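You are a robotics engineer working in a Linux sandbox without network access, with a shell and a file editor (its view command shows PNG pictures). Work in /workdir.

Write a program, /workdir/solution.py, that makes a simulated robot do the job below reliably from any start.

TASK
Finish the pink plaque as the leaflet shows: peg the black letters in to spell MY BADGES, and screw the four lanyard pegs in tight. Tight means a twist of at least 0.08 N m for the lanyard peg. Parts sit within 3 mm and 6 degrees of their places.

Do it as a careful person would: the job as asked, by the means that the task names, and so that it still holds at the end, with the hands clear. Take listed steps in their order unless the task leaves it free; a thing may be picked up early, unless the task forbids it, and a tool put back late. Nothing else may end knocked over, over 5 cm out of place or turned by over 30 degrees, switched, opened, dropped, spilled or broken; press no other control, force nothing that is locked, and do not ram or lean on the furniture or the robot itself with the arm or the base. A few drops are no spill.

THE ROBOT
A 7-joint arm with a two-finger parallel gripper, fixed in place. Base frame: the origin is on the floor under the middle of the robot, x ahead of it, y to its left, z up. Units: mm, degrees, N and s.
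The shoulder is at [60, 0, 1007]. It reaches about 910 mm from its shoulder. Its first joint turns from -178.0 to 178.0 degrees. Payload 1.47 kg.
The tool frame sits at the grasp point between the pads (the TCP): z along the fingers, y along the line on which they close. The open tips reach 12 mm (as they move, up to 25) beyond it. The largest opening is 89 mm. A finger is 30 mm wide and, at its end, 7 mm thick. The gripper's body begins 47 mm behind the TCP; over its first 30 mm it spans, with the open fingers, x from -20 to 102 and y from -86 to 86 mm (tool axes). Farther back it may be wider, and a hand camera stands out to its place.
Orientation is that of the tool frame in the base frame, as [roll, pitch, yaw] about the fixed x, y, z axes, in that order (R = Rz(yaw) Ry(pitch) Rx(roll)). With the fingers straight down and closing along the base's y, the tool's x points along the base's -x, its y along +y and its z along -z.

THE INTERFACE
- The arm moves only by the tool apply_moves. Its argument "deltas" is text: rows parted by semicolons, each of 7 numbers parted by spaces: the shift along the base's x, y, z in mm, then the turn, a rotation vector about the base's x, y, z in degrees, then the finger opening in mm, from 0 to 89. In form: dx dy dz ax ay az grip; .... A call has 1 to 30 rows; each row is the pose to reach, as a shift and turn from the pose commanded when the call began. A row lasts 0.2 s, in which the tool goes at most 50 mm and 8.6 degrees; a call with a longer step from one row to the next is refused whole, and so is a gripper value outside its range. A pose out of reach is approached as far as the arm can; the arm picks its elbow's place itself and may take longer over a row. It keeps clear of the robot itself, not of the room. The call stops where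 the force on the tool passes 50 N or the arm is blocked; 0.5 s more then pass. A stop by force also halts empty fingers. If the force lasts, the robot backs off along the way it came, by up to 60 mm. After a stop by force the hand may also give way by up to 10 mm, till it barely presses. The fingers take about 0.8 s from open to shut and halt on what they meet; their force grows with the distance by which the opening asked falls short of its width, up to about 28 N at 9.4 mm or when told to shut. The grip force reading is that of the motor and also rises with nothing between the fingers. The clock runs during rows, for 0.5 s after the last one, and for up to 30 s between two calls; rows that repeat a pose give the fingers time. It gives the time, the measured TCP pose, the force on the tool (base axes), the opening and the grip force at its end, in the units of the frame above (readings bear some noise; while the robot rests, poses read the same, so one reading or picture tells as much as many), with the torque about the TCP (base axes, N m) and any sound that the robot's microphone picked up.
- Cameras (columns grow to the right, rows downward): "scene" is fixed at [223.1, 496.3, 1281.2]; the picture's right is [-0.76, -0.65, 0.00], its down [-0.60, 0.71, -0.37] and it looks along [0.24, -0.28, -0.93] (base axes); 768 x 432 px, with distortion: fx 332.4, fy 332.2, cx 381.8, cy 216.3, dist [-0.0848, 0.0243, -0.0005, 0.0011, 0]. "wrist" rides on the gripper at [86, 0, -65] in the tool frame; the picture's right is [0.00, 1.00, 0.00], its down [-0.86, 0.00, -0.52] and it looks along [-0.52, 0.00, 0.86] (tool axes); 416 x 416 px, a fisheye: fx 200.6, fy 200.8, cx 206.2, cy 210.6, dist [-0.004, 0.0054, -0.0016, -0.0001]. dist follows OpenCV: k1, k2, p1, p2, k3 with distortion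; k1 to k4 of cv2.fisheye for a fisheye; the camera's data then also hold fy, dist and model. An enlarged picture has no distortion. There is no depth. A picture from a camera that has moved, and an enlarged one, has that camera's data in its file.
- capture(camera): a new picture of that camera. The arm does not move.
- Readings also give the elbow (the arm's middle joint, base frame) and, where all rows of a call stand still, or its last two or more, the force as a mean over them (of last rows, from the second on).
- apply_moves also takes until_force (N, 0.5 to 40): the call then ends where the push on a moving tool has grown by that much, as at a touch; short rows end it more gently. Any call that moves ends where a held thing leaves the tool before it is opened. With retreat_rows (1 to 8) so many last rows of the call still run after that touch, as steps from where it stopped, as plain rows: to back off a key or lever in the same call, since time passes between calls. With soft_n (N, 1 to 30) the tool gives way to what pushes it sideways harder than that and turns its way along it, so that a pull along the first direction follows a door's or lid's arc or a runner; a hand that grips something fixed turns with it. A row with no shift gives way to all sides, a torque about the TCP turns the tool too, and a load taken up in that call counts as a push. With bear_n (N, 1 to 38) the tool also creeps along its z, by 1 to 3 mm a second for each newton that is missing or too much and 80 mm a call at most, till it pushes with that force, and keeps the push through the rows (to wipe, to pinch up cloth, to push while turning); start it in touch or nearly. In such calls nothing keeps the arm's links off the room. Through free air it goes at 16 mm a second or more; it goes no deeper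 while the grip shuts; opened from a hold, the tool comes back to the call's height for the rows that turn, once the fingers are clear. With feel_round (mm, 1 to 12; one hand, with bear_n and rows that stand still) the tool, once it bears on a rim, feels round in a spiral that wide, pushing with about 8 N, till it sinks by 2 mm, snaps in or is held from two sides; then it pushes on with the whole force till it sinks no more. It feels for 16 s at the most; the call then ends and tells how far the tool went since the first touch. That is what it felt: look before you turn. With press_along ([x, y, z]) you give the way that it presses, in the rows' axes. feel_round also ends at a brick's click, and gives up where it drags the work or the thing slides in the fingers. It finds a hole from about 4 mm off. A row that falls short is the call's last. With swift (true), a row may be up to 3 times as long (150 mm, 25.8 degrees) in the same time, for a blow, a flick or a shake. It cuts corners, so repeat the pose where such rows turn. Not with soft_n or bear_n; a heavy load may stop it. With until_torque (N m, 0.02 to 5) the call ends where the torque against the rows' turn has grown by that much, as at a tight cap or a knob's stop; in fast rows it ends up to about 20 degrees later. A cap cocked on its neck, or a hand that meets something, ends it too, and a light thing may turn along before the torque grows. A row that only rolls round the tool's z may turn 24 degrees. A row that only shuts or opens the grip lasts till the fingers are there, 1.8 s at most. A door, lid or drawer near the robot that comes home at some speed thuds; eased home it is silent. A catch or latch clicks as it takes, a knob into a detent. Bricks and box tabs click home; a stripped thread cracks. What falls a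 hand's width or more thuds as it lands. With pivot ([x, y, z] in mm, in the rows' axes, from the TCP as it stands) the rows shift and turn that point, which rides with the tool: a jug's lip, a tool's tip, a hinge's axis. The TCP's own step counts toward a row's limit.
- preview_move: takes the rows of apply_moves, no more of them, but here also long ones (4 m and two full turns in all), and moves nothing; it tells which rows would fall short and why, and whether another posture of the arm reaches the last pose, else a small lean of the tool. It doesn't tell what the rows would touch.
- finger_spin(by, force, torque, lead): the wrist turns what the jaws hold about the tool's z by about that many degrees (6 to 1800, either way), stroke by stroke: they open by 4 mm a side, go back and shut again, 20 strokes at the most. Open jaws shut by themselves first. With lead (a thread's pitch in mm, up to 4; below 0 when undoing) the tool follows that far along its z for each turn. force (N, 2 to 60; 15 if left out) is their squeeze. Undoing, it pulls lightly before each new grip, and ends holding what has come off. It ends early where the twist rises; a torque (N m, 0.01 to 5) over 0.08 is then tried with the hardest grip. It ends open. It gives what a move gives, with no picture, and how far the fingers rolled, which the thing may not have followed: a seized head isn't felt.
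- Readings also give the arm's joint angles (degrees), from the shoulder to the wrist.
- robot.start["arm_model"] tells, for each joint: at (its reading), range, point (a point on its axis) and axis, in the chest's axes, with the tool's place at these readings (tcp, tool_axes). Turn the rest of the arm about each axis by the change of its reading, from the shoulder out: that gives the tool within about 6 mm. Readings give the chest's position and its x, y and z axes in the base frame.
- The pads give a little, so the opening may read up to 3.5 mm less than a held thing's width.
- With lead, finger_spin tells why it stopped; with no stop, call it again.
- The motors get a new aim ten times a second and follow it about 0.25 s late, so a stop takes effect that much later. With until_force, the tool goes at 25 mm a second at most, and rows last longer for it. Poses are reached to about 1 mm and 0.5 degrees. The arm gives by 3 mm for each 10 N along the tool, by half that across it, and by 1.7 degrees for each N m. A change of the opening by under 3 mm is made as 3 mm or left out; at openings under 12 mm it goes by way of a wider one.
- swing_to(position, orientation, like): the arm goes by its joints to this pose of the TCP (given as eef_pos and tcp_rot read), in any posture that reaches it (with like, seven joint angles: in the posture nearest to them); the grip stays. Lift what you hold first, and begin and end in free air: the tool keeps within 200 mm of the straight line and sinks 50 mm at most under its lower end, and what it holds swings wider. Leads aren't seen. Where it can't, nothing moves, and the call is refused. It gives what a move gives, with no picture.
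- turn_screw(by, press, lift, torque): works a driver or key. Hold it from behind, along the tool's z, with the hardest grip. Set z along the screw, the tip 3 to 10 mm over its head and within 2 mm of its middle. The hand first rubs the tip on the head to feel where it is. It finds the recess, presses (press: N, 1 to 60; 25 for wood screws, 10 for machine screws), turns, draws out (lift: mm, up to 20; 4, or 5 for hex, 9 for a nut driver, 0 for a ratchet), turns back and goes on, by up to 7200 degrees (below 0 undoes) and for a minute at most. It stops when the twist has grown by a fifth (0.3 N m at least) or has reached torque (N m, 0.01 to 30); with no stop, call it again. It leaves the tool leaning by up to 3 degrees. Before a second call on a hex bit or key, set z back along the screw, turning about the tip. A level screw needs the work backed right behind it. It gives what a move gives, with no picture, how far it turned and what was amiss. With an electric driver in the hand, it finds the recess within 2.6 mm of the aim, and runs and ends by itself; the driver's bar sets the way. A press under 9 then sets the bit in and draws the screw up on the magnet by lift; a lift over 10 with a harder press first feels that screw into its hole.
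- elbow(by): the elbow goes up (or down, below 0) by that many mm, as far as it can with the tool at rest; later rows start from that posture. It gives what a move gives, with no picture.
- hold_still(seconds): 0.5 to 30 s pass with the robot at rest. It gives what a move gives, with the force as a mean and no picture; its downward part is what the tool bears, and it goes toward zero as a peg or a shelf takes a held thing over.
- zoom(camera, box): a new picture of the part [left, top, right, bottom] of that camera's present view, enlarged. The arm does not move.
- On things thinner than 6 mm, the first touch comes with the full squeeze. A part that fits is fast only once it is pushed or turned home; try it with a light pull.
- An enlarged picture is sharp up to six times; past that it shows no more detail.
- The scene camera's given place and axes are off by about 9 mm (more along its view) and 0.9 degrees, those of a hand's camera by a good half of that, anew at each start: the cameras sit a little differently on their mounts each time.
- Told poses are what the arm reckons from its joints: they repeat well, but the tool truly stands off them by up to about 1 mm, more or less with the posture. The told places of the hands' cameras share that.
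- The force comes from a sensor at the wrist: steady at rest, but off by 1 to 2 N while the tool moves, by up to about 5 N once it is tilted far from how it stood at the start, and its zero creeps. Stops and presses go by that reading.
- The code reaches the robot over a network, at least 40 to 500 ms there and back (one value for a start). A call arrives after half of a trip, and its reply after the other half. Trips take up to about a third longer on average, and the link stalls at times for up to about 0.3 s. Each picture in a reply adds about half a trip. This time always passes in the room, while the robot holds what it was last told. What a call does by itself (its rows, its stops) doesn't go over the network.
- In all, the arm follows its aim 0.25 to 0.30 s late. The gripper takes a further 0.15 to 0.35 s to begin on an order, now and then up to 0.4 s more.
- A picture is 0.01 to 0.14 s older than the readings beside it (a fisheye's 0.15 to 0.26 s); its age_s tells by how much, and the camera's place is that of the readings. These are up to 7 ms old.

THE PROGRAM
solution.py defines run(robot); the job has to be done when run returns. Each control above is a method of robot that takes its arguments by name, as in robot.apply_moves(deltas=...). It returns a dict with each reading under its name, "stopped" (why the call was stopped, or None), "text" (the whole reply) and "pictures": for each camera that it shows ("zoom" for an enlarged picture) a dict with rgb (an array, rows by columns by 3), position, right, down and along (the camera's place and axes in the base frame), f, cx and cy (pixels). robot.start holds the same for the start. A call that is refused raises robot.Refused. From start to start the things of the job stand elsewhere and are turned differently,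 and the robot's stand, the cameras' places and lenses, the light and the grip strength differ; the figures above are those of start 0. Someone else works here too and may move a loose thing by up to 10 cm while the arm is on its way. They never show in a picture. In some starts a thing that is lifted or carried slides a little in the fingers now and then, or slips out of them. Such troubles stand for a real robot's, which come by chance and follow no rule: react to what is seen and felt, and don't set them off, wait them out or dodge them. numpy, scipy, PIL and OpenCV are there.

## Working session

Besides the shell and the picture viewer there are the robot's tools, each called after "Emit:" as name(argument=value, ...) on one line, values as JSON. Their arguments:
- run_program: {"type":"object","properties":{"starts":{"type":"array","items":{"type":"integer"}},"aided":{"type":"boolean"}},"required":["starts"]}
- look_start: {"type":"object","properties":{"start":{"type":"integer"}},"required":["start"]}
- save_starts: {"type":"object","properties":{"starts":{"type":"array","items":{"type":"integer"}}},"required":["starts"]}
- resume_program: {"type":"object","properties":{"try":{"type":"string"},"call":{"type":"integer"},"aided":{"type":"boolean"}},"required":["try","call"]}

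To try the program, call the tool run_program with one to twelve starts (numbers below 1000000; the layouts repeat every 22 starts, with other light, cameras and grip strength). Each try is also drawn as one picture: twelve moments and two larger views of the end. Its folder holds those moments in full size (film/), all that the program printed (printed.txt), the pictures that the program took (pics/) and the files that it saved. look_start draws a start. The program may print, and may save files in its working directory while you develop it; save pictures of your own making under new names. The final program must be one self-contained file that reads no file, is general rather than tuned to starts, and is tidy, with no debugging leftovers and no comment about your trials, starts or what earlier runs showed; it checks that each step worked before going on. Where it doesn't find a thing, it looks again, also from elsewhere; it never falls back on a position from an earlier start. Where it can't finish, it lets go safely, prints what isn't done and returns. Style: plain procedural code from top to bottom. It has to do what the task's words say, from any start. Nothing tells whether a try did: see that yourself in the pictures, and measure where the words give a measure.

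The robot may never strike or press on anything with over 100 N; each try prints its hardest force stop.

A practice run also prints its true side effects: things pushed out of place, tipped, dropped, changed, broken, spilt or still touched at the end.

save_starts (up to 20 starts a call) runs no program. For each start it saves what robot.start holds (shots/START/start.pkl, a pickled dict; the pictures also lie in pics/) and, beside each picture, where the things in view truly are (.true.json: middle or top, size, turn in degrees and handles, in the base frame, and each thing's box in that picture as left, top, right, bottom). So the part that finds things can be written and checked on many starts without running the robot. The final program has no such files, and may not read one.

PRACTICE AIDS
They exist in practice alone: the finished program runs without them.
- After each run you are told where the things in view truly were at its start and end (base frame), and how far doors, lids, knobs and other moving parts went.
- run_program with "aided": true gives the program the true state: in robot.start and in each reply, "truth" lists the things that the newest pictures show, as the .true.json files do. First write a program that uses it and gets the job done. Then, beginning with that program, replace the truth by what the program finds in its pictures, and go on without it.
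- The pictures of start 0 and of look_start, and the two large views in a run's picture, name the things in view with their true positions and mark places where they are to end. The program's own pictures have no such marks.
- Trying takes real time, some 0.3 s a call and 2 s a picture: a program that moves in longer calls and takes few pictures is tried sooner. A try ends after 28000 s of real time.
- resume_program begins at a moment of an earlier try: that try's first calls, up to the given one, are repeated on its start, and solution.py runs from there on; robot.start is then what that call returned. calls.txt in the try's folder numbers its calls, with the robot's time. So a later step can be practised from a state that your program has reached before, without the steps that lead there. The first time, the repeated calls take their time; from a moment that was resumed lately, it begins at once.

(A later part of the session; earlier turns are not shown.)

```bash
cd /workdir && ls -la . src exp && wc -l src/* && cat src/a_head.py
```

```text
.:
total 200
drwxr-xr-x 11 agent agent  4096 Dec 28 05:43 .
drwxr-xr-x 22 root  root   4096 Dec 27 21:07 ..
drwxr-xr-x  2 agent agent  4096 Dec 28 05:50 __pycache__
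-rw-r--r--  1 agent agent   581 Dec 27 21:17 an1.py
-rw-r--r--  1 agent agent  1689 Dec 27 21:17 an2.py
-rw-r--r--  1 agent agent  3410 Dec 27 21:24 an3.py
-rw-r--r--  1 agent agent  1682 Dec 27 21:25 an4.py
-rw-r--r--  1 agent agent  5853 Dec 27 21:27 an5.py
-rw-r--r--  1 agent agent  1770 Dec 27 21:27 an6.py
-rw-r--r--  1 agent agent  3301 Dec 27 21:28 an7.py
-rwxr-xr-x  1 agent agent   145 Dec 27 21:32 build.sh
-rw-r--r--  1 agent agent   167 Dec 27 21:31 core.py
-rw-r--r--  1 agent agent  1819 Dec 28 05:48 dbg.py
drwxr-xr-x  2 agent agent  4096 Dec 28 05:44 exp
-rw-r--r--  1 agent agent   912 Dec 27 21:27 fit_a.pkl
-rw-r--r--  1 agent agent   466 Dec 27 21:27 fit_b.pkl
-rw-r--r--  1 agent agent   442 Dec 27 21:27 fit_d.pkl
-rw-r--r--  1 agent agent   703 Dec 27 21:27 fit_e.pkl
-rw-r--r--  1 agent agent   896 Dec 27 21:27 fit_g.pkl
-rw-r--r--  1 agent agent   904 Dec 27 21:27 fit_m.pkl
-rw-r--r--  1 agent agent   944 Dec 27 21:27 fit_s.pkl
-rw-r--r--  1 agent agent   450 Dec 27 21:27 fit_y.pkl
-rw-r--r--  1 agent agent  3307 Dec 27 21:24 lib0.py
-rw-r--r--  1 agent agent   908 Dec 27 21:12 m.py
-rw-r--r--  1 agent agent  1087 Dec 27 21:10 mont.py
-rw-r--r--  1 agent agent   991 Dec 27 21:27 o1.txt
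-rw-r--r--  1 agent agent   559 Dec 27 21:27 o2.txt
drwxr-xr-x  3 agent agent  4096 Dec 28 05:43 old
drwxr-xr-x  2 agent agent  4096 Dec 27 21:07 pics
-rw-r--r--  1 agent agent  8025 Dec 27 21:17 pts.pkl
drwxr-xr-x 34 agent agent  4096 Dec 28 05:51 runs
drwxr-xr-x 24 agent agent  4096 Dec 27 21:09 shots
-rw-r--r--  1 agent agent 38574 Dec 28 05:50 solution.py
drwxr-xr-x  2 agent agent  4096 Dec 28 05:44 src
drwxr-xr-x  3 agent agent  4096 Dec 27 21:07 start0
-rw-r--r--  1 agent agent  1618 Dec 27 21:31 t1.py
-rw-r--r--  1 agent agent  1198 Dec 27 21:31 t2.py
-rw-r--r--  1 agent agent   509 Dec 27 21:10 tr.py
drwxr-xr-x  2 agent agent  4096 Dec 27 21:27 v

exp:
total 28
drwxr-xr-x  2 agent agent 4096 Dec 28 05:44 .
drwxr-xr-x 11 agent agent 4096 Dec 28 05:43 ..
-rw-r--r--  1 agent agent 1107 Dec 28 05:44 common.py
-rw-r--r--  1 agent agent 3040 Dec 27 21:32 e1.py
-rw-r--r--  1 agent agent 2444 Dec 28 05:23 e2.py
-rw-r--r--  1 agent agent 3600 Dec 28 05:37 e3.py
-rw-r--r--  1 agent agent  637 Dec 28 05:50 e4.py

src:
total 52
drwxr-xr-x  2 agent agent  4096 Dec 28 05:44 .
drwxr-xr-x 11 agent agent  4096 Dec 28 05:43 ..
-rw-r--r--  1 agent agent  6152 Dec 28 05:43 a_head.py
-rw-r--r--  1 agent agent  4905 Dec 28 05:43 b_shapes.py
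-rw-r--r--  1 agent agent  4096 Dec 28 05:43 c_room.py
-rw-r--r--  1 agent agent  6432 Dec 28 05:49 d_arm.py
-rw-r--r--  1 agent agent 11702 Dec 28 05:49 e_see.py
-rw-r--r--  1 agent agent  3543 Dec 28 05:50 f_find.py
  165 src/a_head.py
   98 src/b_shapes.py
   88 src/c_room.py
  137 src/d_arm.py
  233 src/e_see.py
   75 src/f_find.py
  796 total
"""Pegs the letters MY BADGES into the pink plaque and screws in the four lanyard pegs.

Units are mm, degrees and N. A pose is a pair (R, t), in the base frame unless said otherwise; most
functions also take stacks of poses. S holds the robot, its last readings and what has been seen.
"""
from types import SimpleNamespace

import cv2
import numpy as np
from scipy import ndimage
from scipy.spatial import cKDTree
from scipy.spatial.transform import Rotation

# ---------------------------------------------------------------- the kit


def arc(cx, cy, rx, ry, start, end):
    return [(cx + rx * np.cos(a), cy + ry * np.sin(a)) for a in np.radians(np.linspace(start, end, 33))]


# A letter is a union of round-ended strokes and serifs; its frame lies on its back face.
STROKE, SERIF, THICK, DOWEL = 5.8, 3.8, 12.0, 8.0
GLYPHS = {
    "M": ([[(-18, -20), (-18, 20), (0, -8), (18, 20), (18, -20)]],
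          [[(-22, -22), (-13, -22)], [(13, -22), (22, -22)]]),
    "Y": ([[(-15, 20), (0, 0), (15, 20)], [(0, 0), (0, -20)]],
          [[(-20, 22), (-10, 22)], [(10, 22), (20, 22)], [(-7, -22), (7, -22)]]),
    "B": ([[(0, 1), (0, 20)] + arc(15, 10.5, 9.5, 9.5, 90, -90),
           arc(16, -9.5, 10.5, 10.5, 90, -90) + [(0, -20), (0, 1), (16, 1)]],
          [[(-5, 21), (0, 21)], [(-5, -21), (0, -21)]]),
    "A": ([[(-16, -20), (0, 20), (16, -20)], [(-9, -8), (9, -8)]],
          [[(-21, -22), (-11, -22)], [(11, -22), (21, -22)]]),
    "D": ([[(0, 20)] + arc(11, 0, 17, 20, 90, -90) + [(0, -20), (0, 20)]],
          [[(-5, 21), (0, 21)], [(-5, -21), (0, -21)]]),
    "G": ([arc(0, 0, 17, 20, 45, 335) + [(16, -2), (4, -2)]],
          [[(13, 20), (13, 12)]]),
    "E": ([[(24, 20), (0, 20), (0, -20), (24, -20)], [(0, 0), (20, 0)]],
          [[(-6, 21), (0, 21)], [(-6, -21), (0, -21)], [(27, 21), (27, 14)], [(27, -21), (27, -13)]]),
    "S": ([arc(0, 10, 12, 10, 25, 262) + arc(0, -10, 12.5, 10, 80, -155)],
          [[(12, 20), (12, 12)], [(-13, -20), (-13, -12)]]),
}
DOWELS = {"M": [(-18, 12), (18, -12)], "Y": [(-12, 16), (0, -16)], "B": [(0, 14), (0, -14)],
          "A": [(-14, -15), (0, 17)], "D": [(0, -14), (28, 0)], "G": [(-17, 0), (14, -2)],
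          "E": [(0, 16), (20, -20)], "S": [(0, 20), (0, -20)]}

# The plaque's frame lies in the middle of its face, x along the words.
PLAQUE_SIZE = (531, 154, 19)
PLAQUE_END = np.array([(238, 77), (240, 56), (258, 34), (266, 10), (266, -10), (258, -34), (240, -56), (238, -77)])
SEATS = {name: np.array([x, 26.0, 0]) for name, x in zip("MYBADGES", (-183, -127, -67, -4, 36, 98, 136, 191))}
INSERTS = np.array([(x, -42.0, 0) for x in (-165, -55, 55, 165)])
# Each hole's dark bore begins under a small countersink.
HOLES = np.array([SEATS[name] + (x, y, -0.85) for name in SEATS for x, y in DOWELS[name]])
MARKS = np.vstack([HOLES, INSERTS])

# The lanyard peg's frame lies under its foot, z towards the head; the profile is (height, radius).
PEG_PROFILE = np.array([(0, 0), (0, 8.95), (3, 8.95), (8, 6.15), (18, 5.45), (24, 6.95), (27, 12.45),
                        (28.5, 12.95), (37, 12.95), (40, 10.95), (41.5, 5.95), (42, 0)])
STUD, PITCH, HEAD = 8.0, 1.5, 32.5

STRIP_SIZE, BLOCK_SIZE = (586, 76, 16), (86, 86, 16)
STRIP_HOLES = np.array([(-271.5, -3), (-240.7, 0), (-191.8, 16.1), (-197.8, -11.3), (-113.8, 19.4),
                        (-104.3, -19.4), (-52.9, 13.6), (-19.7, -14), (21.7, 13.4), (48.3, -18),
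                        (100.7, 17.4), (107, -16.1), (170.5, -16), (196.6, 1.4), (238.6, -11.6), (259.5, 16.5)])
BLOCK_HOLES = np.array([(-25.0, -25), (-25, 25), (25, -25), (25, 25)])

# ---------------------------------------------------------------- the robot

SHOULDER = np.array([60.0, 0, 1007])
UPPER_ARM, FOREARM, WRIST_OFFSET, HAND_LENGTH = 297.7, 351.2, 76.0, 247.0
CAMERA_AT = np.array([86.3, 0, -64.6])
CAMERA_AXES = np.array([[0, 1, 0], [-0.8565, 0, -0.5161], [-0.5161, 0, 0.8565]]).T
UP, LEVEL, STILL = np.array([0, 0, 1.0]), np.array([1, 1, 0.0]), np.zeros(3)
BENCH_HEIGHT = 740.0  # only for the first look; the height is then measured


class Setback(Exception):
    """A step did not work out."""


# ---------------------------------------------------------------- geometry


def turn(vector):
    return Rotation.from_rotvec(np.asarray(vector, float), degrees=True).as_matrix()


def turn_of(R):
    return Rotation.from_matrix(R).as_rotvec(degrees=True)


def about_z(angle):
    return turn(np.multiply.outer(angle, UP))


def dot(a, b):
    return (a * b).sum(-1)


def norm(v):
    return np.linalg.norm(v, axis=-1)


def unit(v):
    return v / np.maximum(norm(v), 1e-9)[..., None]


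def wrap(angle):
    return (angle + 180) % 360 - 180


def heading(v):
    return np.degrees(np.arctan2(v[..., 1], v[..., 0]))


def angle_between(a, b):
    return np.degrees(np.arctan2(norm(np.cross(a, b)), dot(a, b)))


def angle_about(axis, a, b):
    return np.degrees(np.arctan2(dot(np.cross(a, b), axis), dot(a, b)))


def turn_onto(a, b):
    """The shortest rotation vector that takes direction a to b."""
    return unit(np.cross(a, b)) * angle_between(a, b)[..., None]


def to_world(pose, X):
    return X @ pose[0].T + pose[1]


def to_local(pose, X):
    return (X - pose[1]) @ pose[0]


def compose(a, b):
    return a[0] @ b[0], (a[0] @ b[1][..., None])[..., 0] + a[1]


def invert(pose):
    return pose[0].T, -pose[0].T @ pose[1]


def shifted(pose, by):
    return pose[0], pose[1] + by


def combinations(*choices):
    """One flat array for each list of choices, together running through all their combinations."""
    return [grid.ravel() for grid in np.meshgrid(*(np.array(c, float) for c in choices), indexing="ij")]


def gauss_newton(residuals, x, robust, rounds=6):
    """Least squares; the first `robust` residuals lose weight beyond 2.5."""
    x = np.array(x, float)
    for k in range(rounds):
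        r = residuals(x)
        J = np.array([(residuals(x + 1e-3 * e) - r) / 1e-3 for e in np.eye(len(x))]).T
        w = np.ones(len(r))
        if k >= 2:
            w[:robust] = 1 / np.sqrt(1 + (r[:robust] / 2.5) ** 2)
        x += np.linalg.lstsq(J * w[:, None], -r * w, rcond=None)[0]
    return x, residuals(x)[:robust]
```

```bash
cd /workdir && cat src/b_shapes.py src/c_room.py src/d_arm.py
```

```text
# ---------------------------------------------------------------- shapes of the parts

GRID = 0.25
PEG = "lanyard peg"


def stroke_distance(strokes, P):
    start, along = strokes[:, :2], strokes[:, 2:4] - strokes[:, :2]
    w = P[:, None] - start
    t = np.clip((w * along).sum(-1) / np.maximum((along ** 2).sum(-1), 1e-9), 0, 1)
    return (norm(w - t[..., None] * along) - strokes[:, 4]).min(1)


def letter_shape(name):
    strokes = np.array([(*a, *b, radius) for lines, radius in zip(GLYPHS[name], (STROKE, SERIF))
                        for line in lines for a, b in zip(line, line[1:])], float)
    g = np.arange(-45, 45.01, GRID)
    solid = np.array([stroke_distance(strokes, np.column_stack([g, np.full(len(g), y)])) < 0 for y in g])
    loops = cv2.findContours(solid.astype(np.uint8), cv2.RETR_LIST, cv2.CHAIN_APPROX_NONE)[0]
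    rim = np.vstack([loop[::2, 0] for loop in loops]) * GRID - 45
    for _ in range(3):
        d = stroke_distance(strokes, rim)
        normals = unit(np.column_stack([stroke_distance(strokes, rim + e) - d for e in 1e-3 * np.eye(2)]))
        rim = rim - d[:, None] * normals
    face = np.argwhere(solid[::12, ::12])[:, ::-1] * 12 * GRID - 45
    cloud = np.vstack([np.column_stack([rim[::4], np.full(len(rim[::4]), z)]) for z in (0, 4, 8, THICK)]
                      + [np.column_stack([face, np.full(len(face), THICK)])])
    middle = np.append((rim.min(0) + rim.max(0)) / 2, THICK / 2)
    return SimpleNamespace(name=name, solid=solid, rim=rim, normals=normals, cloud=cloud, middle=middle)


def peg_shape():
    rim, normals = [], []
    sides = unit(np.diff(PEG_PROFILE, axis=0)) @ [[0, 1], [-1, 0]]
    for k, side in enumerate(sides):
        a, b = PEG_PROFILE[k], PEG_PROFILE[k + 1]
        for t in np.linspace(0, 1, int(norm(b - a) / 0.7) + 2)[1:-1]:
            rim.append(a + t * (b - a))
            normals.append(side)
        if k + 1 < len(sides):
            start, sweep = heading(side), wrap(heading(sides[k + 1]) - heading(side))
            for angle in np.radians(start - np.arange(0, -sweep, 3.0)):
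                rim.append(b)
                normals.append((np.cos(angle), np.sin(angle)))
    rings = [(h, np.interp(h, *PEG_PROFILE[1:].T)) for h in (0, 3, 8, 14, 20, 24, 27, 31, 34, 37, 40, 41.5)]
    cloud = np.array([about_z(a) @ (r, 0, h) for h, r in rings + [(-4, 3), (-STUD, 3)] for a in range(0, 360, 20)])
    return SimpleNamespace(name=PEG, rim=np.array(rim), normals=np.array(normals), cloud=cloud,
                           middle=np.array([0, 0, 24.0]))


SHAPES = {name: letter_shape(name) for name in GLYPHS}
SHAPES[PEG] = peg_shape()


def contains(shape, X):
    z = X[..., 2]
    if shape.name == PEG:
        return (z > 0) & (np.hypot(X[..., 0], X[..., 1]) < np.interp(z, *PEG_PROFILE[1:].T))
    cell = np.clip(np.rint((X[..., :2] + 45) / GRID).astype(int), 0, len(shape.solid) - 1)
    return (z > 0.3) & (z < THICK - 0.5) & shape.solid[cell[..., 1], cell[..., 0]]


def rays_meet(shape, eye, X):
    """Whether the lines from eye through the points X meet the shape (all in its frame)."""
    d = unit(X - eye)
    if shape.name == PEG:
        t = (d @ (shape.middle - eye))[:, None] + np.linspace(-26, 26, 36)
    else:
        t = (np.linspace(0.4, THICK - 0.6, 8) - eye[2]) / np.where(abs(d[:, 2:]) < 1e-3, 1e-3, d[:, 2:])
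    return contains(shape, eye + t[..., None] * d[:, None]).any(1)


def outline(shape, eye, every=1):
    """Points of the shape's outline as seen from eye, with the outward direction at each."""
    rim, n = shape.rim[::every], shape.normals[::every]
    if shape.name == PEG:
        (h, r), (nh, nr) = rim.T, n.T
        c = (r + nh * (h - eye[2]) / np.maximum(nr, 1e-6)) / max(norm(eye[:2]), 1e-6)
        seen = abs(c) < 1
        a = np.radians(heading(eye)) + np.concatenate([np.arccos(c[seen]), -np.arccos(c[seen])])
        h, r, nh, nr = (np.tile(v[seen], 2) for v in (h, r, nh, nr))
        X = np.column_stack([r * np.cos(a), r * np.sin(a), h])
        out = np.column_stack([nr * np.cos(a), nr * np.sin(a), nh])
    else:
        flat = np.column_stack([n, np.zeros(len(n))])
        X = np.column_stack([rim, np.full(len(rim), THICK / 2)])
        out = unit(np.cross(np.cross(UP, flat), X - eye))
        out *= np.sign((out * flat).sum(1))[:, None]
        bevels = np.array([(-0.7, THICK), (0, THICK - 0.7), (0, 0.5), (-0.5, 0)])
        inset, z = bevels[(np.column_stack([(out * flat).sum(1), out[:, 2]]) @ bevels.T).argmax(1)].T
        X = np.column_stack([rim + inset[:, None] * n, z])
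        edge_on = np.flatnonzero(abs((unit(rim - eye[:2]) * n).sum(1)) < 0.07)[:30]
        X = np.vstack([X] + [np.column_stack([rim[edge_on], np.full(len(edge_on), z)]) for z in (2, 6, 10)])
        out = np.vstack([out] + 3 * [flat[edge_on]])
    free = ~rays_meet(shape, eye, X + 0.4 * out) & ~rays_meet(shape, eye, X + 1.5 * out)
    return X[free], out[free]


# ---------------------------------------------------------------- room for the hand

# Boxes (low corner, high corner): a finger's are measured from the middle of its pad's end.
FINGER = np.array([((-15, 0, -20), (15, 7, 0)), ((-15, 0, -40), (15, 14, -20)), ((-17, 0, -75), (17, 30, -40))], float)
BODY = np.array([((-20, -86, -80), (20, 86, -47)), ((20, -22, -115), (104, 22, -47)),
                 ((-42, -62, -170), (42, 62, -77)), ((-50, -50, -290), (50, 50, -170))], float)
CHART_CORNER, CHART_CELLS = np.array([-400, -600]), 1600


def box_skin(box, step):
    X = np.column_stack(combinations(*(np.linspace(a, b, int(np.ceil((b - a) / step)) + 1) for a, b in box.T)))
    return X[((X == box[0]) | (X == box[1])).any(1)]


TIP_SKIN = box_skin(FINGER[0], 3.5)
FINGER_SKIN = np.vstack([box_skin(FINGER[1], 7), box_skin(FINGER[2], 10)])
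BODY_SKIN = np.vstack([box_skin(box, 18) for box in BODY])


def fingertip(opening):
    """How far the tips reach beyond the TCP; the fingers swing on 55 mm links."""
    return np.sqrt(55 ** 2 - (opening / 2 - 8.94) ** 2) - 30.04


def on_fingers(X, opening):
    """Points given for one finger, on both fingers and in the tool frame."""
    one = X + np.stack([0 * opening, opening / 2, fingertip(opening)], -1)[..., None, :]
    return np.concatenate([one, one * [1, -1, 1]], -2)


def chart_cells(X):
    cell = np.clip(np.rint(X[..., :2] - CHART_CORNER).astype(int), 0, CHART_CELLS - 1)
    return cell[..., 1], cell[..., 0]


def disc(radius):
    return cv2.getStructuringElement(cv2.MORPH_ELLIPSE, (2 * radius + 1, 2 * radius + 1))


def rectangle(size):
    return np.array([(1, 1), (1, -1), (-1, -1), (-1, 1)]) * size[:2] / 2


def behind_plaque(S, X):
    """How far points lie within the zone behind the plaque in which the leaflet stands."""
    Y = to_local(S.bench, X)
    return np.minimum(Y[..., 1] - 85, 3 * (300 - abs(Y[..., 0])))


def chart(S, without=None):
    """Maps of the heights on the bench in 1 mm cells, with things widened by three margins."""
    heights = np.full((CHART_CELLS, CHART_CELLS), S.table, np.float32)
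    slabs = list(S.racks.values()) + [(S.plaque, np.vstack([PLAQUE_END, -PLAQUE_END]))] * (S.plaque is not None)
    for pose, corners in slabs:
        cells = chart_cells(corners @ pose[0][:, :2].T + pose[1])
        cv2.fillPoly(heights, [np.column_stack(cells[::-1]).astype(np.int32)], float(pose[1][2]))
    for X in [to_world(part.pose, part.shape.cloud) for part in S.parts if part is not without] + S.clutter:
        np.maximum.at(heights, chart_cells(X), X[:, 2])
    if S.bench is not None:
        x, y = np.meshgrid(*(np.arange(0, CHART_CELLS, 4) + 1.5 + c for c in CHART_CORNER))
        leaflet = S.table + np.clip(2 * behind_plaque(S, np.stack([x, y, 0 * x], -1)), 0, 280)
        heights = np.maximum(heights, cv2.resize(np.float32(leaflet), heights.shape))
    tight = cv2.dilate(heights, disc(2))
    easy = cv2.dilate(tight, disc(4))
    return SimpleNamespace(tight=tight, easy=easy, wide=cv2.dilate(cv2.dilate(easy, disc(4)), disc(5)))


def headroom(heights, tool, X):
    """The least height above the map of the points X, which ride with the tool."""
    W = X @ tool[0].swapaxes(-1, -2) + tool[1][..., None, :]
    return (W[..., 2] - heights[chart_cells(W)]).min(-1)


def hand_room(room, tool, opening):
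    """What is to spare, in mm of height, under the hand at work among the things."""
    return np.minimum.reduce([headroom(room.tight, tool, on_fingers(TIP_SKIN, opening)) - 1.2,
                              headroom(room.easy, tool, on_fingers(FINGER_SKIN, opening)) - 3,
                              headroom(room.wide, tool, BODY_SKIN) - 7])


def travel_room(S, room, tool):
    """What is to spare under the hand and its load on the way; unseen parts are allowed for."""
    X = [BODY_SKIN, on_fingers(np.vstack([TIP_SKIN[::3], FINGER_SKIN[::2]]), np.float64(S.width))]
    if S.load is not None:
        X.append(to_world(S.in_hand, S.load.shape.cloud[::3]))
    return headroom(np.maximum(room.wide, S.table + 34), tool, np.vstack(X)) - (12 if S.load else 22)


# ---------------------------------------------------------------- moving the arm


def posture(p, z):
    """The arm with its elbow straight up, for the TCP at p and the fingers along z.

    Returns the first six joint angles, the tool's x with the last joint at 0, and the strain:
    0 for an easy pose and over 1 for one that is out of reach or awkward."""
    flange = p - HAND_LENGTH * z - SHOULDER
    x = forearm = unit(unit(flange * LEVEL) - 0.6 * UP)
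    for _ in range(10):
        x, before = unit(forearm - dot(forearm, z)[..., None] * z), x
        wrist = flange - WRIST_OFFSET * x
        out, span, line = unit(wrist * LEVEL), np.clip(norm(wrist), 100, 648.8), angle_between(UP, wrist)
        upper = line - np.degrees(np.arccos((UPPER_ARM ** 2 + span ** 2 - FOREARM ** 2) / (2 * UPPER_ARM * span)))
        lower = line + np.degrees(np.arccos((FOREARM ** 2 + span ** 2 - UPPER_ARM ** 2) / (2 * FOREARM * span)))
        slope = np.radians(lower + 12.75)[..., None]
        forearm = out * np.sin(slope) + UP * np.cos(slope)
    roll = angle_about(forearm, np.cross(UP, out), np.cross(forearm, z))
    bend = angle_between(forearm, z)
    q = np.stack([heading(out), upper - 10.16, 0 * upper, lower - upper + 22.91, roll, bend], -1)
    strain = np.maximum.reduce([(span - 612) / 28, (300 - span) / 60, (200 - norm(wrist * LEVEL)) / 70, (38 - bend) / 16,
                                (bend - 95) / 25, (abs(roll) - 85) / 30, 50 * norm(x - before), 0 * span])
    return q, x, strain


def hand_axes(p, z, spin):
    """The tool's orientation with the last joint at spin."""
    x = posture(p, z)[1]
    x = x * np.cos(np.radians(spin))[..., None] + np.cross(z, x) * np.sin(np.radians(spin))[..., None]
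    return np.stack([x, np.cross(z, x), z], -1)


def joints_for(tool):
    """The seven joint angles and the strain for a tool pose."""
    R, p = tool
    q, x, strain = posture(p, R[..., 2])
    spin = angle_about(R[..., 2], x, R[..., 0])
    return np.concatenate([q, spin[..., None]], -1), np.maximum(strain, (abs(spin) - 145) / 18)


def outward(p):
    return unit((p - SHOULDER) * LEVEL)


def note(S, reply):
    S.reply, S.width, S.force = reply, float(reply["width"]), np.array(reply["ft_force"], float)
    S.p = np.array(reply["eef_pos"], float)
    S.R = Rotation.from_euler("xyz", reply["tcp_rot"], degrees=True).as_matrix()
    if S.load is not None and S.width < S.load_width - 6:
        S.load.pose, S.load = compose((S.R, S.p), S.in_hand), None
        raise Setback("it slipped out of the fingers")
    return reply


def send(S, rows, **options):
    """Runs rows of (shift, turn) with the present grip."""
    text = ";".join(" ".join(f"{v:.3f}" for v in (*shift, *spin, S.grip)) for shift, spin in rows)
    return note(S, S.robot.apply_moves(deltas=text, **options))


def rest(S, rows=2):
    return send(S, rows * [(STILL, STILL)])


def set_grip(S, opening):
    S.grip = float(np.clip(opening, 0, 89))
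    return rest(S, 4)


def glide(S, p, R=None, step=25.0, settle=2, **options):
    """A short straight move; tells whether it ran to its end."""
    shift, spin = p - S.p, STILL if R is None else turn_of(R @ S.R.T)
    n = int(np.clip(np.ceil(max(norm(shift) / step, norm(spin) / 6)), 1, 30 - settle))
    rows = [(shift * min(k / n, 1), spin * min(k / n, 1)) for k in range(1, n + settle + 1)]
    return not send(S, rows, **options)["stopped"]


def swing(S, p, z, spin):
    """A move by the joints, to p or to as near it as the arm gets."""
    places = p - np.arange(0, 200, 8)[:, None] * outward(p)
    q, _, strain = posture(places, z + 0 * places)
    k = np.argmax(strain < 1.15) if strain.min() < 1.15 else 0
    angles = Rotation.from_matrix(hand_axes(places[k], z, spin)).as_euler("xyz", degrees=True)
    try:
        note(S, S.robot.swing_to(position=places[k].tolist(), orientation=angles.tolist(), like=[*q[k].tolist(), spin]))
    except S.robot.Refused:
        raise Setback("the arm found no way")
    if norm(S.p - places[k]) > 15:
        raise Setback("the arm was stopped on its way")


def present_spin(S):
    """The last joint's angle once the elbow is straight up."""
    reading = S.reply["joint angles"][6]
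    return np.clip(reading + wrap(joints_for((S.R, S.p))[0][6] - reading), -165, 165)


def travel(S, tool, room):
    """Goes to a tool pose along a line that is raised just enough to clear the things."""
    R, p = tool
    tilts, spins = turn_onto(-UP, np.array([S.R[:, 2], R[:, 2]])), (present_spin(S), joints_for(tool)[0][6])
    legs = int(np.ceil(max(norm((p - S.p) * LEVEL) / 140, norm(tilts[1] - tilts[0]) / 18, 1)))
    s = np.linspace(0, 1, 12 * legs + 1)
    places, spin = S.p + s[:, None] * (p - S.p), spins[0] + s * (spins[1] - spins[0])
    z = turn(tilts[0] + s[:, None] * (tilts[1] - tilts[0])) @ -UP
    safe = places[:, 2] - travel_room(S, room, (hand_axes(places, z, spin), places))
    places[:, 2] = np.maximum(places[:, 2], safe.max())
    if places[0, 2] > S.p[2] + 4:
        glide(S, places[0], settle=0)
    for k in range(12, len(s), 12):
        swing(S, places[k], z[k], float(spin[k]))
    if not glide(S, p, R, **({"until_force": 8} if S.p[2] > p[2] + 8 else {})):
        raise Setback("the hand met something on its way down")


def aim(S, room, target, eye, spins=range(-150, 151, 15), leans=(0, 12, 24, 36), pitches=(0, 11, 22)):
    """Brings the camera to eye, or as near as the arm gets, with the target well in view."""
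    back, lean, spin, pitch = combinations(range(0, 301, 20), leans, spins, pitches)
    eyes = eye - back[:, None] * outward(eye)
    z = outward(eye) * np.sin(np.radians(lean))[:, None] - UP * np.cos(np.radians(lean))[:, None]
    p = eyes
    for _ in range(3):
        R = hand_axes(p, z, spin) @ turn(np.outer(pitch, [0, 1, 0]))
        p = eyes - R @ CAMERA_AT
    d = ((target - eyes)[:, None] @ R)[:, 0]
    along, across = np.degrees(np.arctan2(-d[:, 0], d[:, 2])), np.degrees(np.arcsin(unit(d)[:, 1]))
    cost = (back / 10 + lean / 8 + abs(spin - present_spin(S)) / 80
            + abs(along - 24) / 6 + np.maximum(abs(across) - 8, 0) / 4)
    strain = joints_for((R, p))[1]
    good = np.argsort(np.where(strain < 0.9, cost + strain, np.inf))[:min(300, (strain < 0.9).sum())]
    good = good[travel_room(S, room, (R[good], p[good])) > 0]
    if not len(good):
        raise Setback("there is no place to look from")
    travel(S, (R[good[0]], p[good[0]]), room)
```

```bash
cd /workdir && cat src/e_see.py src/f_find.py
```

```text
# ---------------------------------------------------------------- pictures


def mount_camera(S, view):
    """Sets a wrist view's true pose from the tool's pose and the measured mounting."""
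    R, p = view.tool
    view.pose = R @ CAMERA_AXES @ turn(S.mount[3:]), p + R @ (CAMERA_AT + S.mount[:3])
    return view


def make_view(picture):
    rgb = np.asarray(picture["rgb"], np.float32)
    axes = np.array([picture["right"], picture["down"], picture["along"]], float).T
    # Wood and pink paint score high in `warm`; the black parts score low even where they shine.
    warm = cv2.GaussianBlur(rgb[..., 0] - 0.7 * rgb[..., 1:].min(2), (0, 0), 0.7)
    return SimpleNamespace(rgb=rgb, grey=rgb @ np.float32([0.3, 0.59, 0.11]),
                           warm=warm / max(np.percentile(warm, 85), 30), f=float(picture["f"]),
                           centre=np.array([picture["cx"], picture["cy"]], float),
                           pose=(Rotation.from_matrix(axes).as_matrix(), np.array(picture["position"], float)),
                           tool=None, opening=None)


def look(S, target, radius):
    """An enlarged wrist picture of a disc round the target."""
    lens = S.robot.start["pictures"]["wrist"]
    rim = about_z(np.arange(0, 360, 15))[:, :, 0] * radius + target
    d = to_local(mount_camera(S, SimpleNamespace(tool=(S.R, S.p))).pose, np.vstack([rim - 15 * UP, rim + 15 * UP]))
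    slopes = np.clip(d[:, :2] / np.maximum(d[:, 2:], 1), -1.5, 1.5)
    half = max(np.ptp(slopes, axis=0).max() / 2, 0.17)
    corners = (slopes.min(0) + slopes.max(0)) / 2 + half * np.array([(-1, -1), (-1, 1), (1, -1), (1, 1)])
    x, y = np.sort(lens["f"] * np.arctan(norm(corners))[:, None] * unit(corners) + (lens["cx"], lens["cy"]), axis=0).T
    box = np.clip([x[1], y[1], x[2], y[2]], 0, lens["rgb"].shape[1::-1] * 2)
    if min(box[2:] - box[:2]) < 15:
        raise Setback("a place is out of the camera's sight")
    reply = S.robot.zoom(camera="wrist", box=box.tolist())
    view = make_view(reply["pictures"]["zoom"])
    view.tool, view.opening = (view.pose[0] @ CAMERA_AXES.T, S.p), S.width
    return mount_camera(S, view)


def project(view, X):
    Y = to_local(view.pose, X)
    return Y[..., :2] / np.maximum(Y[..., 2:], 1e-3) * view.f + view.centre


def onto_plane(view, pixels, z):
    R, eye = view.pose
    d = np.column_stack([(pixels - view.centre) / view.f, np.ones(len(pixels))]) @ R.T
    return eye + d * ((z - eye[2]) / np.minimum(d[:, 2], -1e-3))[:, None]


def sample(image, pixels):
    pixels = np.clip(pixels, -9, 9999).astype(np.float32)
    return cv2.remap(image, pixels[..., 0], pixels[..., 1], cv2.INTER_LINEAR, borderMode=cv2.BORDER_REPLICATE)


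def in_sight(view, X):
    """Whether points lie inside the picture and not in line with the fingers."""
    pixels = project(view, X)
    seen = np.all((pixels > 2) & (pixels < np.array(view.grey.shape[::-1]) - 3), axis=-1)
    if view.tool is None:
        return seen
    if not hasattr(view, "fingers"):
        view.fingers = np.zeros(view.grey.shape, np.uint8)
        corners = [np.column_stack(combinations(*box.T + [-1.2, 1.2])) for box in [*FINGER, BODY[0]]]
        for box in [*on_fingers(np.vstack(corners[:3]), np.float64(view.opening)).reshape(6, 8, 3), corners[3]]:
            corners = project(view, to_world(view.tool, box))
            cv2.fillConvexPoly(view.fingers, cv2.convexHull(np.int32(np.clip(corners, -1e5, 1e5))), 1)
    cell = np.clip(pixels, 0, np.array(view.grey.shape[::-1]) - 1).astype(int)
    return seen & (view.fingers[cell[..., 1], cell[..., 0]] == 0)


def plan_grid(centre, half, cell):
    """A level square grid of points round a centre."""
    g = np.arange(-half, half + cell / 2, cell)
    x, y = np.meshgrid(g, g)
    return np.stack([x, y, 0 * x], -1) + centre


# ---------------------------------------------------------------- fitting shapes to pictures


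def edge_offsets(view, X, out, reach):
    """How far outward of each point the picture turns from black to background, and if it does."""
    pixel = norm(X.mean(0) - view.pose[1]) / view.f
    step = max(reach / 14, pixel / 2)
    k = max(2, int(round(1.6 * pixel / step)))
    n = int(np.ceil(reach / step)) + k
    s = np.arange(-n, n + 1) * step
    pixels = project(view, X[:, None] + s[:, None] * out[:, None])
    warm, grey = sample(view.warm, pixels), sample(view.grey, pixels)
    inner, outer = warm[:, :-2 * k], warm[:, 2 * k:]
    rise = np.log((grey[:, 2 * k:] + 12) / (grey[:, :-2 * k] + 12))
    edge = (inner < 0.42) & (outer > 0.17) & (outer > 1.4 * inner + 0.05) & (rise > 0.3)
    strength = np.where(edge, np.minimum(rise, 1.2) * (1 - 0.6 * abs(s[k:-k]) / s[-k - 1]), 0)
    around = strength.argmax(1)[:, None] + np.arange(-k, 3 * k)
    around = np.clip(around, 0, len(s) - 2)
    slope = np.take_along_axis(np.diff(grey ** 1.6, axis=1), around, 1)
    slope = np.maximum(slope - 0.35 * slope.max(1, keepdims=True), 0) + 1e-9
    return (slope * (s[around] + step / 2)).sum(1) / slope.sum(1), edge.any(1)


def fit_shape(shape, pose, views, reaches=(5, 4, 3, 2, 1.5, 1, 0.7, 0.7), every=1):
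    """Draws the shape's outline onto the edges in the views.

    Returns the pose and the share of the outline that then lies on an edge."""
    share = 0.0
    for reach in reaches:
        rows, offsets, close, total = [], [], 0, 0
        for view in views:
            X, out = outline(shape, to_local(pose, view.pose[1]), every)
            seen = in_sight(view, to_world(pose, X)) & in_sight(view, to_world(pose, X + reach * out))
            if seen.sum() < 8:
                continue
            X, out = X[seen], out[seen]
            offset, found = edge_offsets(view, to_world(pose, X), out @ pose[0].T, reach)
            rows.append(np.hstack([out, np.cross(X - shape.middle, out) / 25])[found])
            offsets.append(offset[found])
            close += (found & (abs(offset) < 0.15 + 0.5 * norm(pose[1] - view.pose[1]) / view.f)).sum()
            total += len(X)
        if sum(map(len, offsets)) < 15:
            return pose, 0.0
        J, e, x = np.vstack(rows), np.concatenate(offsets), np.zeros(6)
        for _ in range(4):
            w = 1 / (1 + ((e - J @ x) / (0.25 * reach)) ** 2)
            x = np.linalg.solve((J.T * w) @ J + (0.002 * reach ** 2 * w.sum() / 4 + 0.01) * np.eye(6), J.T @ (w * e))
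        spin = turn(np.degrees(x[3:] / 25))
        pose, share = compose(pose, (spin, x[:3] + shape.middle - spin @ shape.middle)), close / total
    return pose, share


# ---------------------------------------------------------------- the plaque


def pinkness(rgb):
    r, g, b = np.moveaxis(np.float32(rgb), -1, 0)
    return 1.5 * (r + b - 2 * g) / (r + g + b + 30) * ((r > 60) & (b > 0.5 * r) & (r > g))


def pink_mask(view):
    return pinkness(cv2.GaussianBlur(view.rgb, (0, 0), 1)) > 0.075


def round_spots(strength, where, grid, cell):
    """The middles and diameters of the round spots in a map."""
    labels, _ = ndimage.label(ndimage.binary_fill_holes(strength > 1))
    for k, box in enumerate(ndimage.find_objects(labels), 1):
        box = tuple(slice(max(s.start - 4, 0), s.stop + 4) for s in box)
        blob = labels[box] == k
        if not 5 < blob.sum() * cell ** 2 < 160:
            continue
        near = ndimage.binary_dilation(blob, iterations=3)
        if not where[box][near].all():
            continue
        peak = min(np.percentile(strength[box][blob], 90), 3.0)
        weight = np.where(ndimage.binary_erosion(blob, iterations=3), 1, np.clip(3 * strength[box] / peak - 1, 0, 1))[near]
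        X = grid[box][near]
        narrow, wide = 4 * np.sqrt(np.maximum(np.linalg.eigvalsh(np.cov(X[:, :2].T, aweights=weight)), 0))
        if wide < 1.6 * narrow:
            yield np.average(X, axis=0, weights=weight), (narrow + wide) / 2


def plan_picture(view, centre, radius, cell):
    """The view laid on a level grid: the grid, its colours, the colours round about, and what is in sight."""
    grid = plan_grid(centre, radius, cell)
    rgb = sample(cv2.GaussianBlur(view.rgb, (0, 0), 0.5), project(view, grid))
    return grid, rgb, np.float32(cv2.medianBlur(np.uint8(rgb), 2 * int(11 / cell) + 1)), in_sight(view, grid)


def find_marks(view, centre, radius):
    """The places, at the centre's height, of the holes and brass inserts in a pink face."""
    grid, rgb, paint, seen = plan_picture(view, centre, radius, 0.45)
    dark = 1 - rgb[..., 0] / (paint[..., 0] + 1)
    pale = 1 - pinkness(rgb) / np.maximum(pinkness(paint), 0.04)
    pink = seen & (pinkness(paint) > 0.045)
    inserts = [X for X, size in round_spots(np.maximum(dark, pale) / 0.45, pink, grid, 0.45) if 7.5 < size < 13]
    holes = [X for X, size in round_spots(dark / 0.3, pink, grid, 0.45)
             if 3.5 < size < 7.5 and all(norm(X - insert) > 8 for insert in inserts)]
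    return np.array(holes + inserts).reshape(-1, 3)


def level_fit(pattern, points):
    """The level pose that takes the pattern's points nearest to the given ones."""
    a, b = pattern[:, :2] - pattern[:, :2].mean(0), points[:, :2] - points[:, :2].mean(0)
    R = about_z(np.degrees(np.arctan2((a[:, 0] * b[:, 1] - a[:, 1] * b[:, 0]).sum(), (a * b).sum())))
    return R, np.append(points[:, :2].mean(0) - R[:2, :2] @ pattern[:, :2].mean(0), points[:, 2].mean())


def match_pattern(pattern, points, tolerance, near=None, within=(40, 10)):
    """The level pose that lays most of the pattern on the points, with the pairs (point, pattern).

    With near, only poses within so many mm and degrees of that one count."""
    best, pairs, score = None, np.zeros((0, 2), int), 0
    tree = cKDTree(pattern[:, :2])
    spans = norm(pattern[:, None, :2] - pattern[:, :2])
    for i, j in zip(*np.triu_indices(len(points), 1)):
        span = norm(points[i, :2] - points[j, :2])
        for a, b in np.argwhere((abs(spans - span) < tolerance + 0.03 * span) & (20 < spans) & (spans < 240)):
            pose = level_fit(pattern[[a, b]], points[[i, j]])
            if near is not None and (norm((pose[1] - near[1])[:2]) > within[0]
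                                     or angle_between(pose[0][:, 0], near[0][:, 0]) > within[1]):
                continue
            for gate in (2 * tolerance, tolerance):
                d, nearest = tree.query(to_local(pose, points)[:, :2])
                hit = np.flatnonzero(d < gate)
                if len(hit) >= 2:
                    pose = level_fit(pattern[nearest[hit]], points[hit])
            value = (1 - (d[hit] / tolerance) ** 2 / 2).sum()
            if value > score and len(hit) >= 2:
                best, pairs, score = pose, np.column_stack([hit, nearest[hit]]), value
        if len(pairs) >= max(6, 0.7 * len(points)):
            break
    return best, pairs


def calibrate(S, sightings):
    """Finds the camera's mounting and the plaque's pose from marks seen in several views."""
    R0, t0 = S.plaque
    count = 2 * sum(len(marks) for _, marks, _ in sightings)

    def residuals(x):
        S.mount, S.plaque = x[:6], (about_z(x[9]) @ R0, t0 + x[6:9])
        wobble, errors = x[10:].reshape(-1, 6), []
        for (view, marks, pixels), w in zip(sightings, wobble):
            R, eye = mount_camera(S, view).pose
            view.pose = turn(w[3:]) @ R, eye + w[:3]
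            errors.append((project(view, to_world(S.plaque, MARKS[marks])) - pixels).ravel() / 0.15)
        return np.concatenate(errors + [(wobble / np.repeat([0.2, 0.03], 3)).ravel(), x[:6] / np.repeat([8, 1], 3)])

    x, errors = gauss_newton(residuals, np.concatenate([S.mount, np.zeros(4 + 6 * len(sightings))]), count)
    return np.percentile(abs(errors), 80) < 3 and abs(x[10:].reshape(-1, 6)[:, :3]).max() < 1.2


# ---------------------------------------------------------------- finding the plaque


def pink_slab(view, z):
    """The rough pose of the pink patch that is most like the plaque in size, or None."""
    labels, count = ndimage.label(ndimage.binary_opening(pink_mask(view)))
    best, least = None, 450
    for k in 1 + np.flatnonzero(np.bincount(labels.ravel())[1:] > 300):
        X = onto_plane(view, np.argwhere(labels == k)[:, ::-1], z)
        middle, sides, angle = cv2.minAreaRect(np.float32(X[:, :2]))
        misfit = abs(max(sides) - PLAQUE_SIZE[0]) + 3 * abs(min(sides) - PLAQUE_SIZE[1])
        if misfit < least and 300 < norm(middle - SHOULDER[:2]) < 900:
            best, least = (about_z(angle + 90 * (sides[1] > sides[0])), np.append(middle, z)), misfit
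    return best


def set_bench(S):
    """The bench's frame: x along the plaque and y away from the robot."""
    R, t = S.plaque
    S.bench = R @ about_z(0 if R[:, 1] @ outward(t) > 0 else 180), t - PLAQUE_SIZE[2] * UP
    S.table = S.bench[1][2]


def on_bench(S, along, across, height=0.0):
    return to_world(S.bench, np.array([along, across, height], float))


def find_plaque(S):
    """Finds the plaque from high up, then its marks from nearer."""
    z = BENCH_HEIGHT + PLAQUE_SIZE[2]
    rows, columns = S.robot.start["pictures"]["scene"]["rgb"].shape[:2]
    hint = pink_slab(make_view(S.robot.zoom(camera="scene", box=[0, 0, columns, rows])["pictures"]["zoom"]), z)
    ahead = heading(outward(S.p if hint is None else hint[1]))
    for side in (0, -30, 30, -55, 55):
        out = about_z(ahead + side)[:, 0]
        target = SHOULDER * LEVEL + 570 * out + z * UP
        S.plaque = S.bench = None
        aim(S, chart(S), target, target - 160 * out + 330 * UP)
        S.plaque = pink_slab(look(S, target, 330), z)
        if S.plaque is None:
            continue
        set_bench(S)
        for along in (0, -90, 90):
            target = on_bench(S, along, 0, PLAQUE_SIZE[2])
            aim(S, chart(S), target, on_bench(S, along, -50, 250))
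            pose, pairs = match_pattern(MARKS, find_marks(look(S, target, 130), target, 150), 3.5)
            if len(pairs) >= 7:
                S.plaque = pose
                return set_bench(S)
    raise Setback("the plaque was not found")


def measure_camera(S):
    """Looks at the plaque's marks with the hand turned several ways, to learn how the camera sits."""
    nearest = np.clip(to_local(S.bench, SHOULDER)[0], -80, 80)
    room, views = chart(S), []
    for along, across, height, spin, pitch in ((0, -50, 220, -145, 0), (0, -30, 190, -80, 24), (-40, -20, 250, -70, -15),
                                               (40, 0, 200, 0, -10), (-20, -30, 240, 80, 24), (0, -50, 210, 145, 0)):
        target = on_bench(S, nearest + along, 0, PLAQUE_SIZE[2])
        aim(S, room, target, on_bench(S, nearest + along, across, height), [spin], [0], [pitch])
        views.append((look(S, target, 120), target))
    for tolerance in (3.5, 1.5):
        sightings = []
        for view, target in views:
            X = find_marks(mount_camera(S, view), target * LEVEL + S.plaque[1] * UP, 135)
            pairs = match_pattern(MARKS, X, tolerance, S.plaque)[1]
            if len(pairs) >= 4:
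                sightings.append((view, pairs[:, 1], project(view, X[pairs[:, 0]])))
        agreed = len(sightings) >= 3 and calibrate(S, sightings)
    if len(sightings) < 5 or not agreed:
        S.mount = np.zeros(6)
        raise Setback("the views of the plaque do not agree")
    set_bench(S)
```

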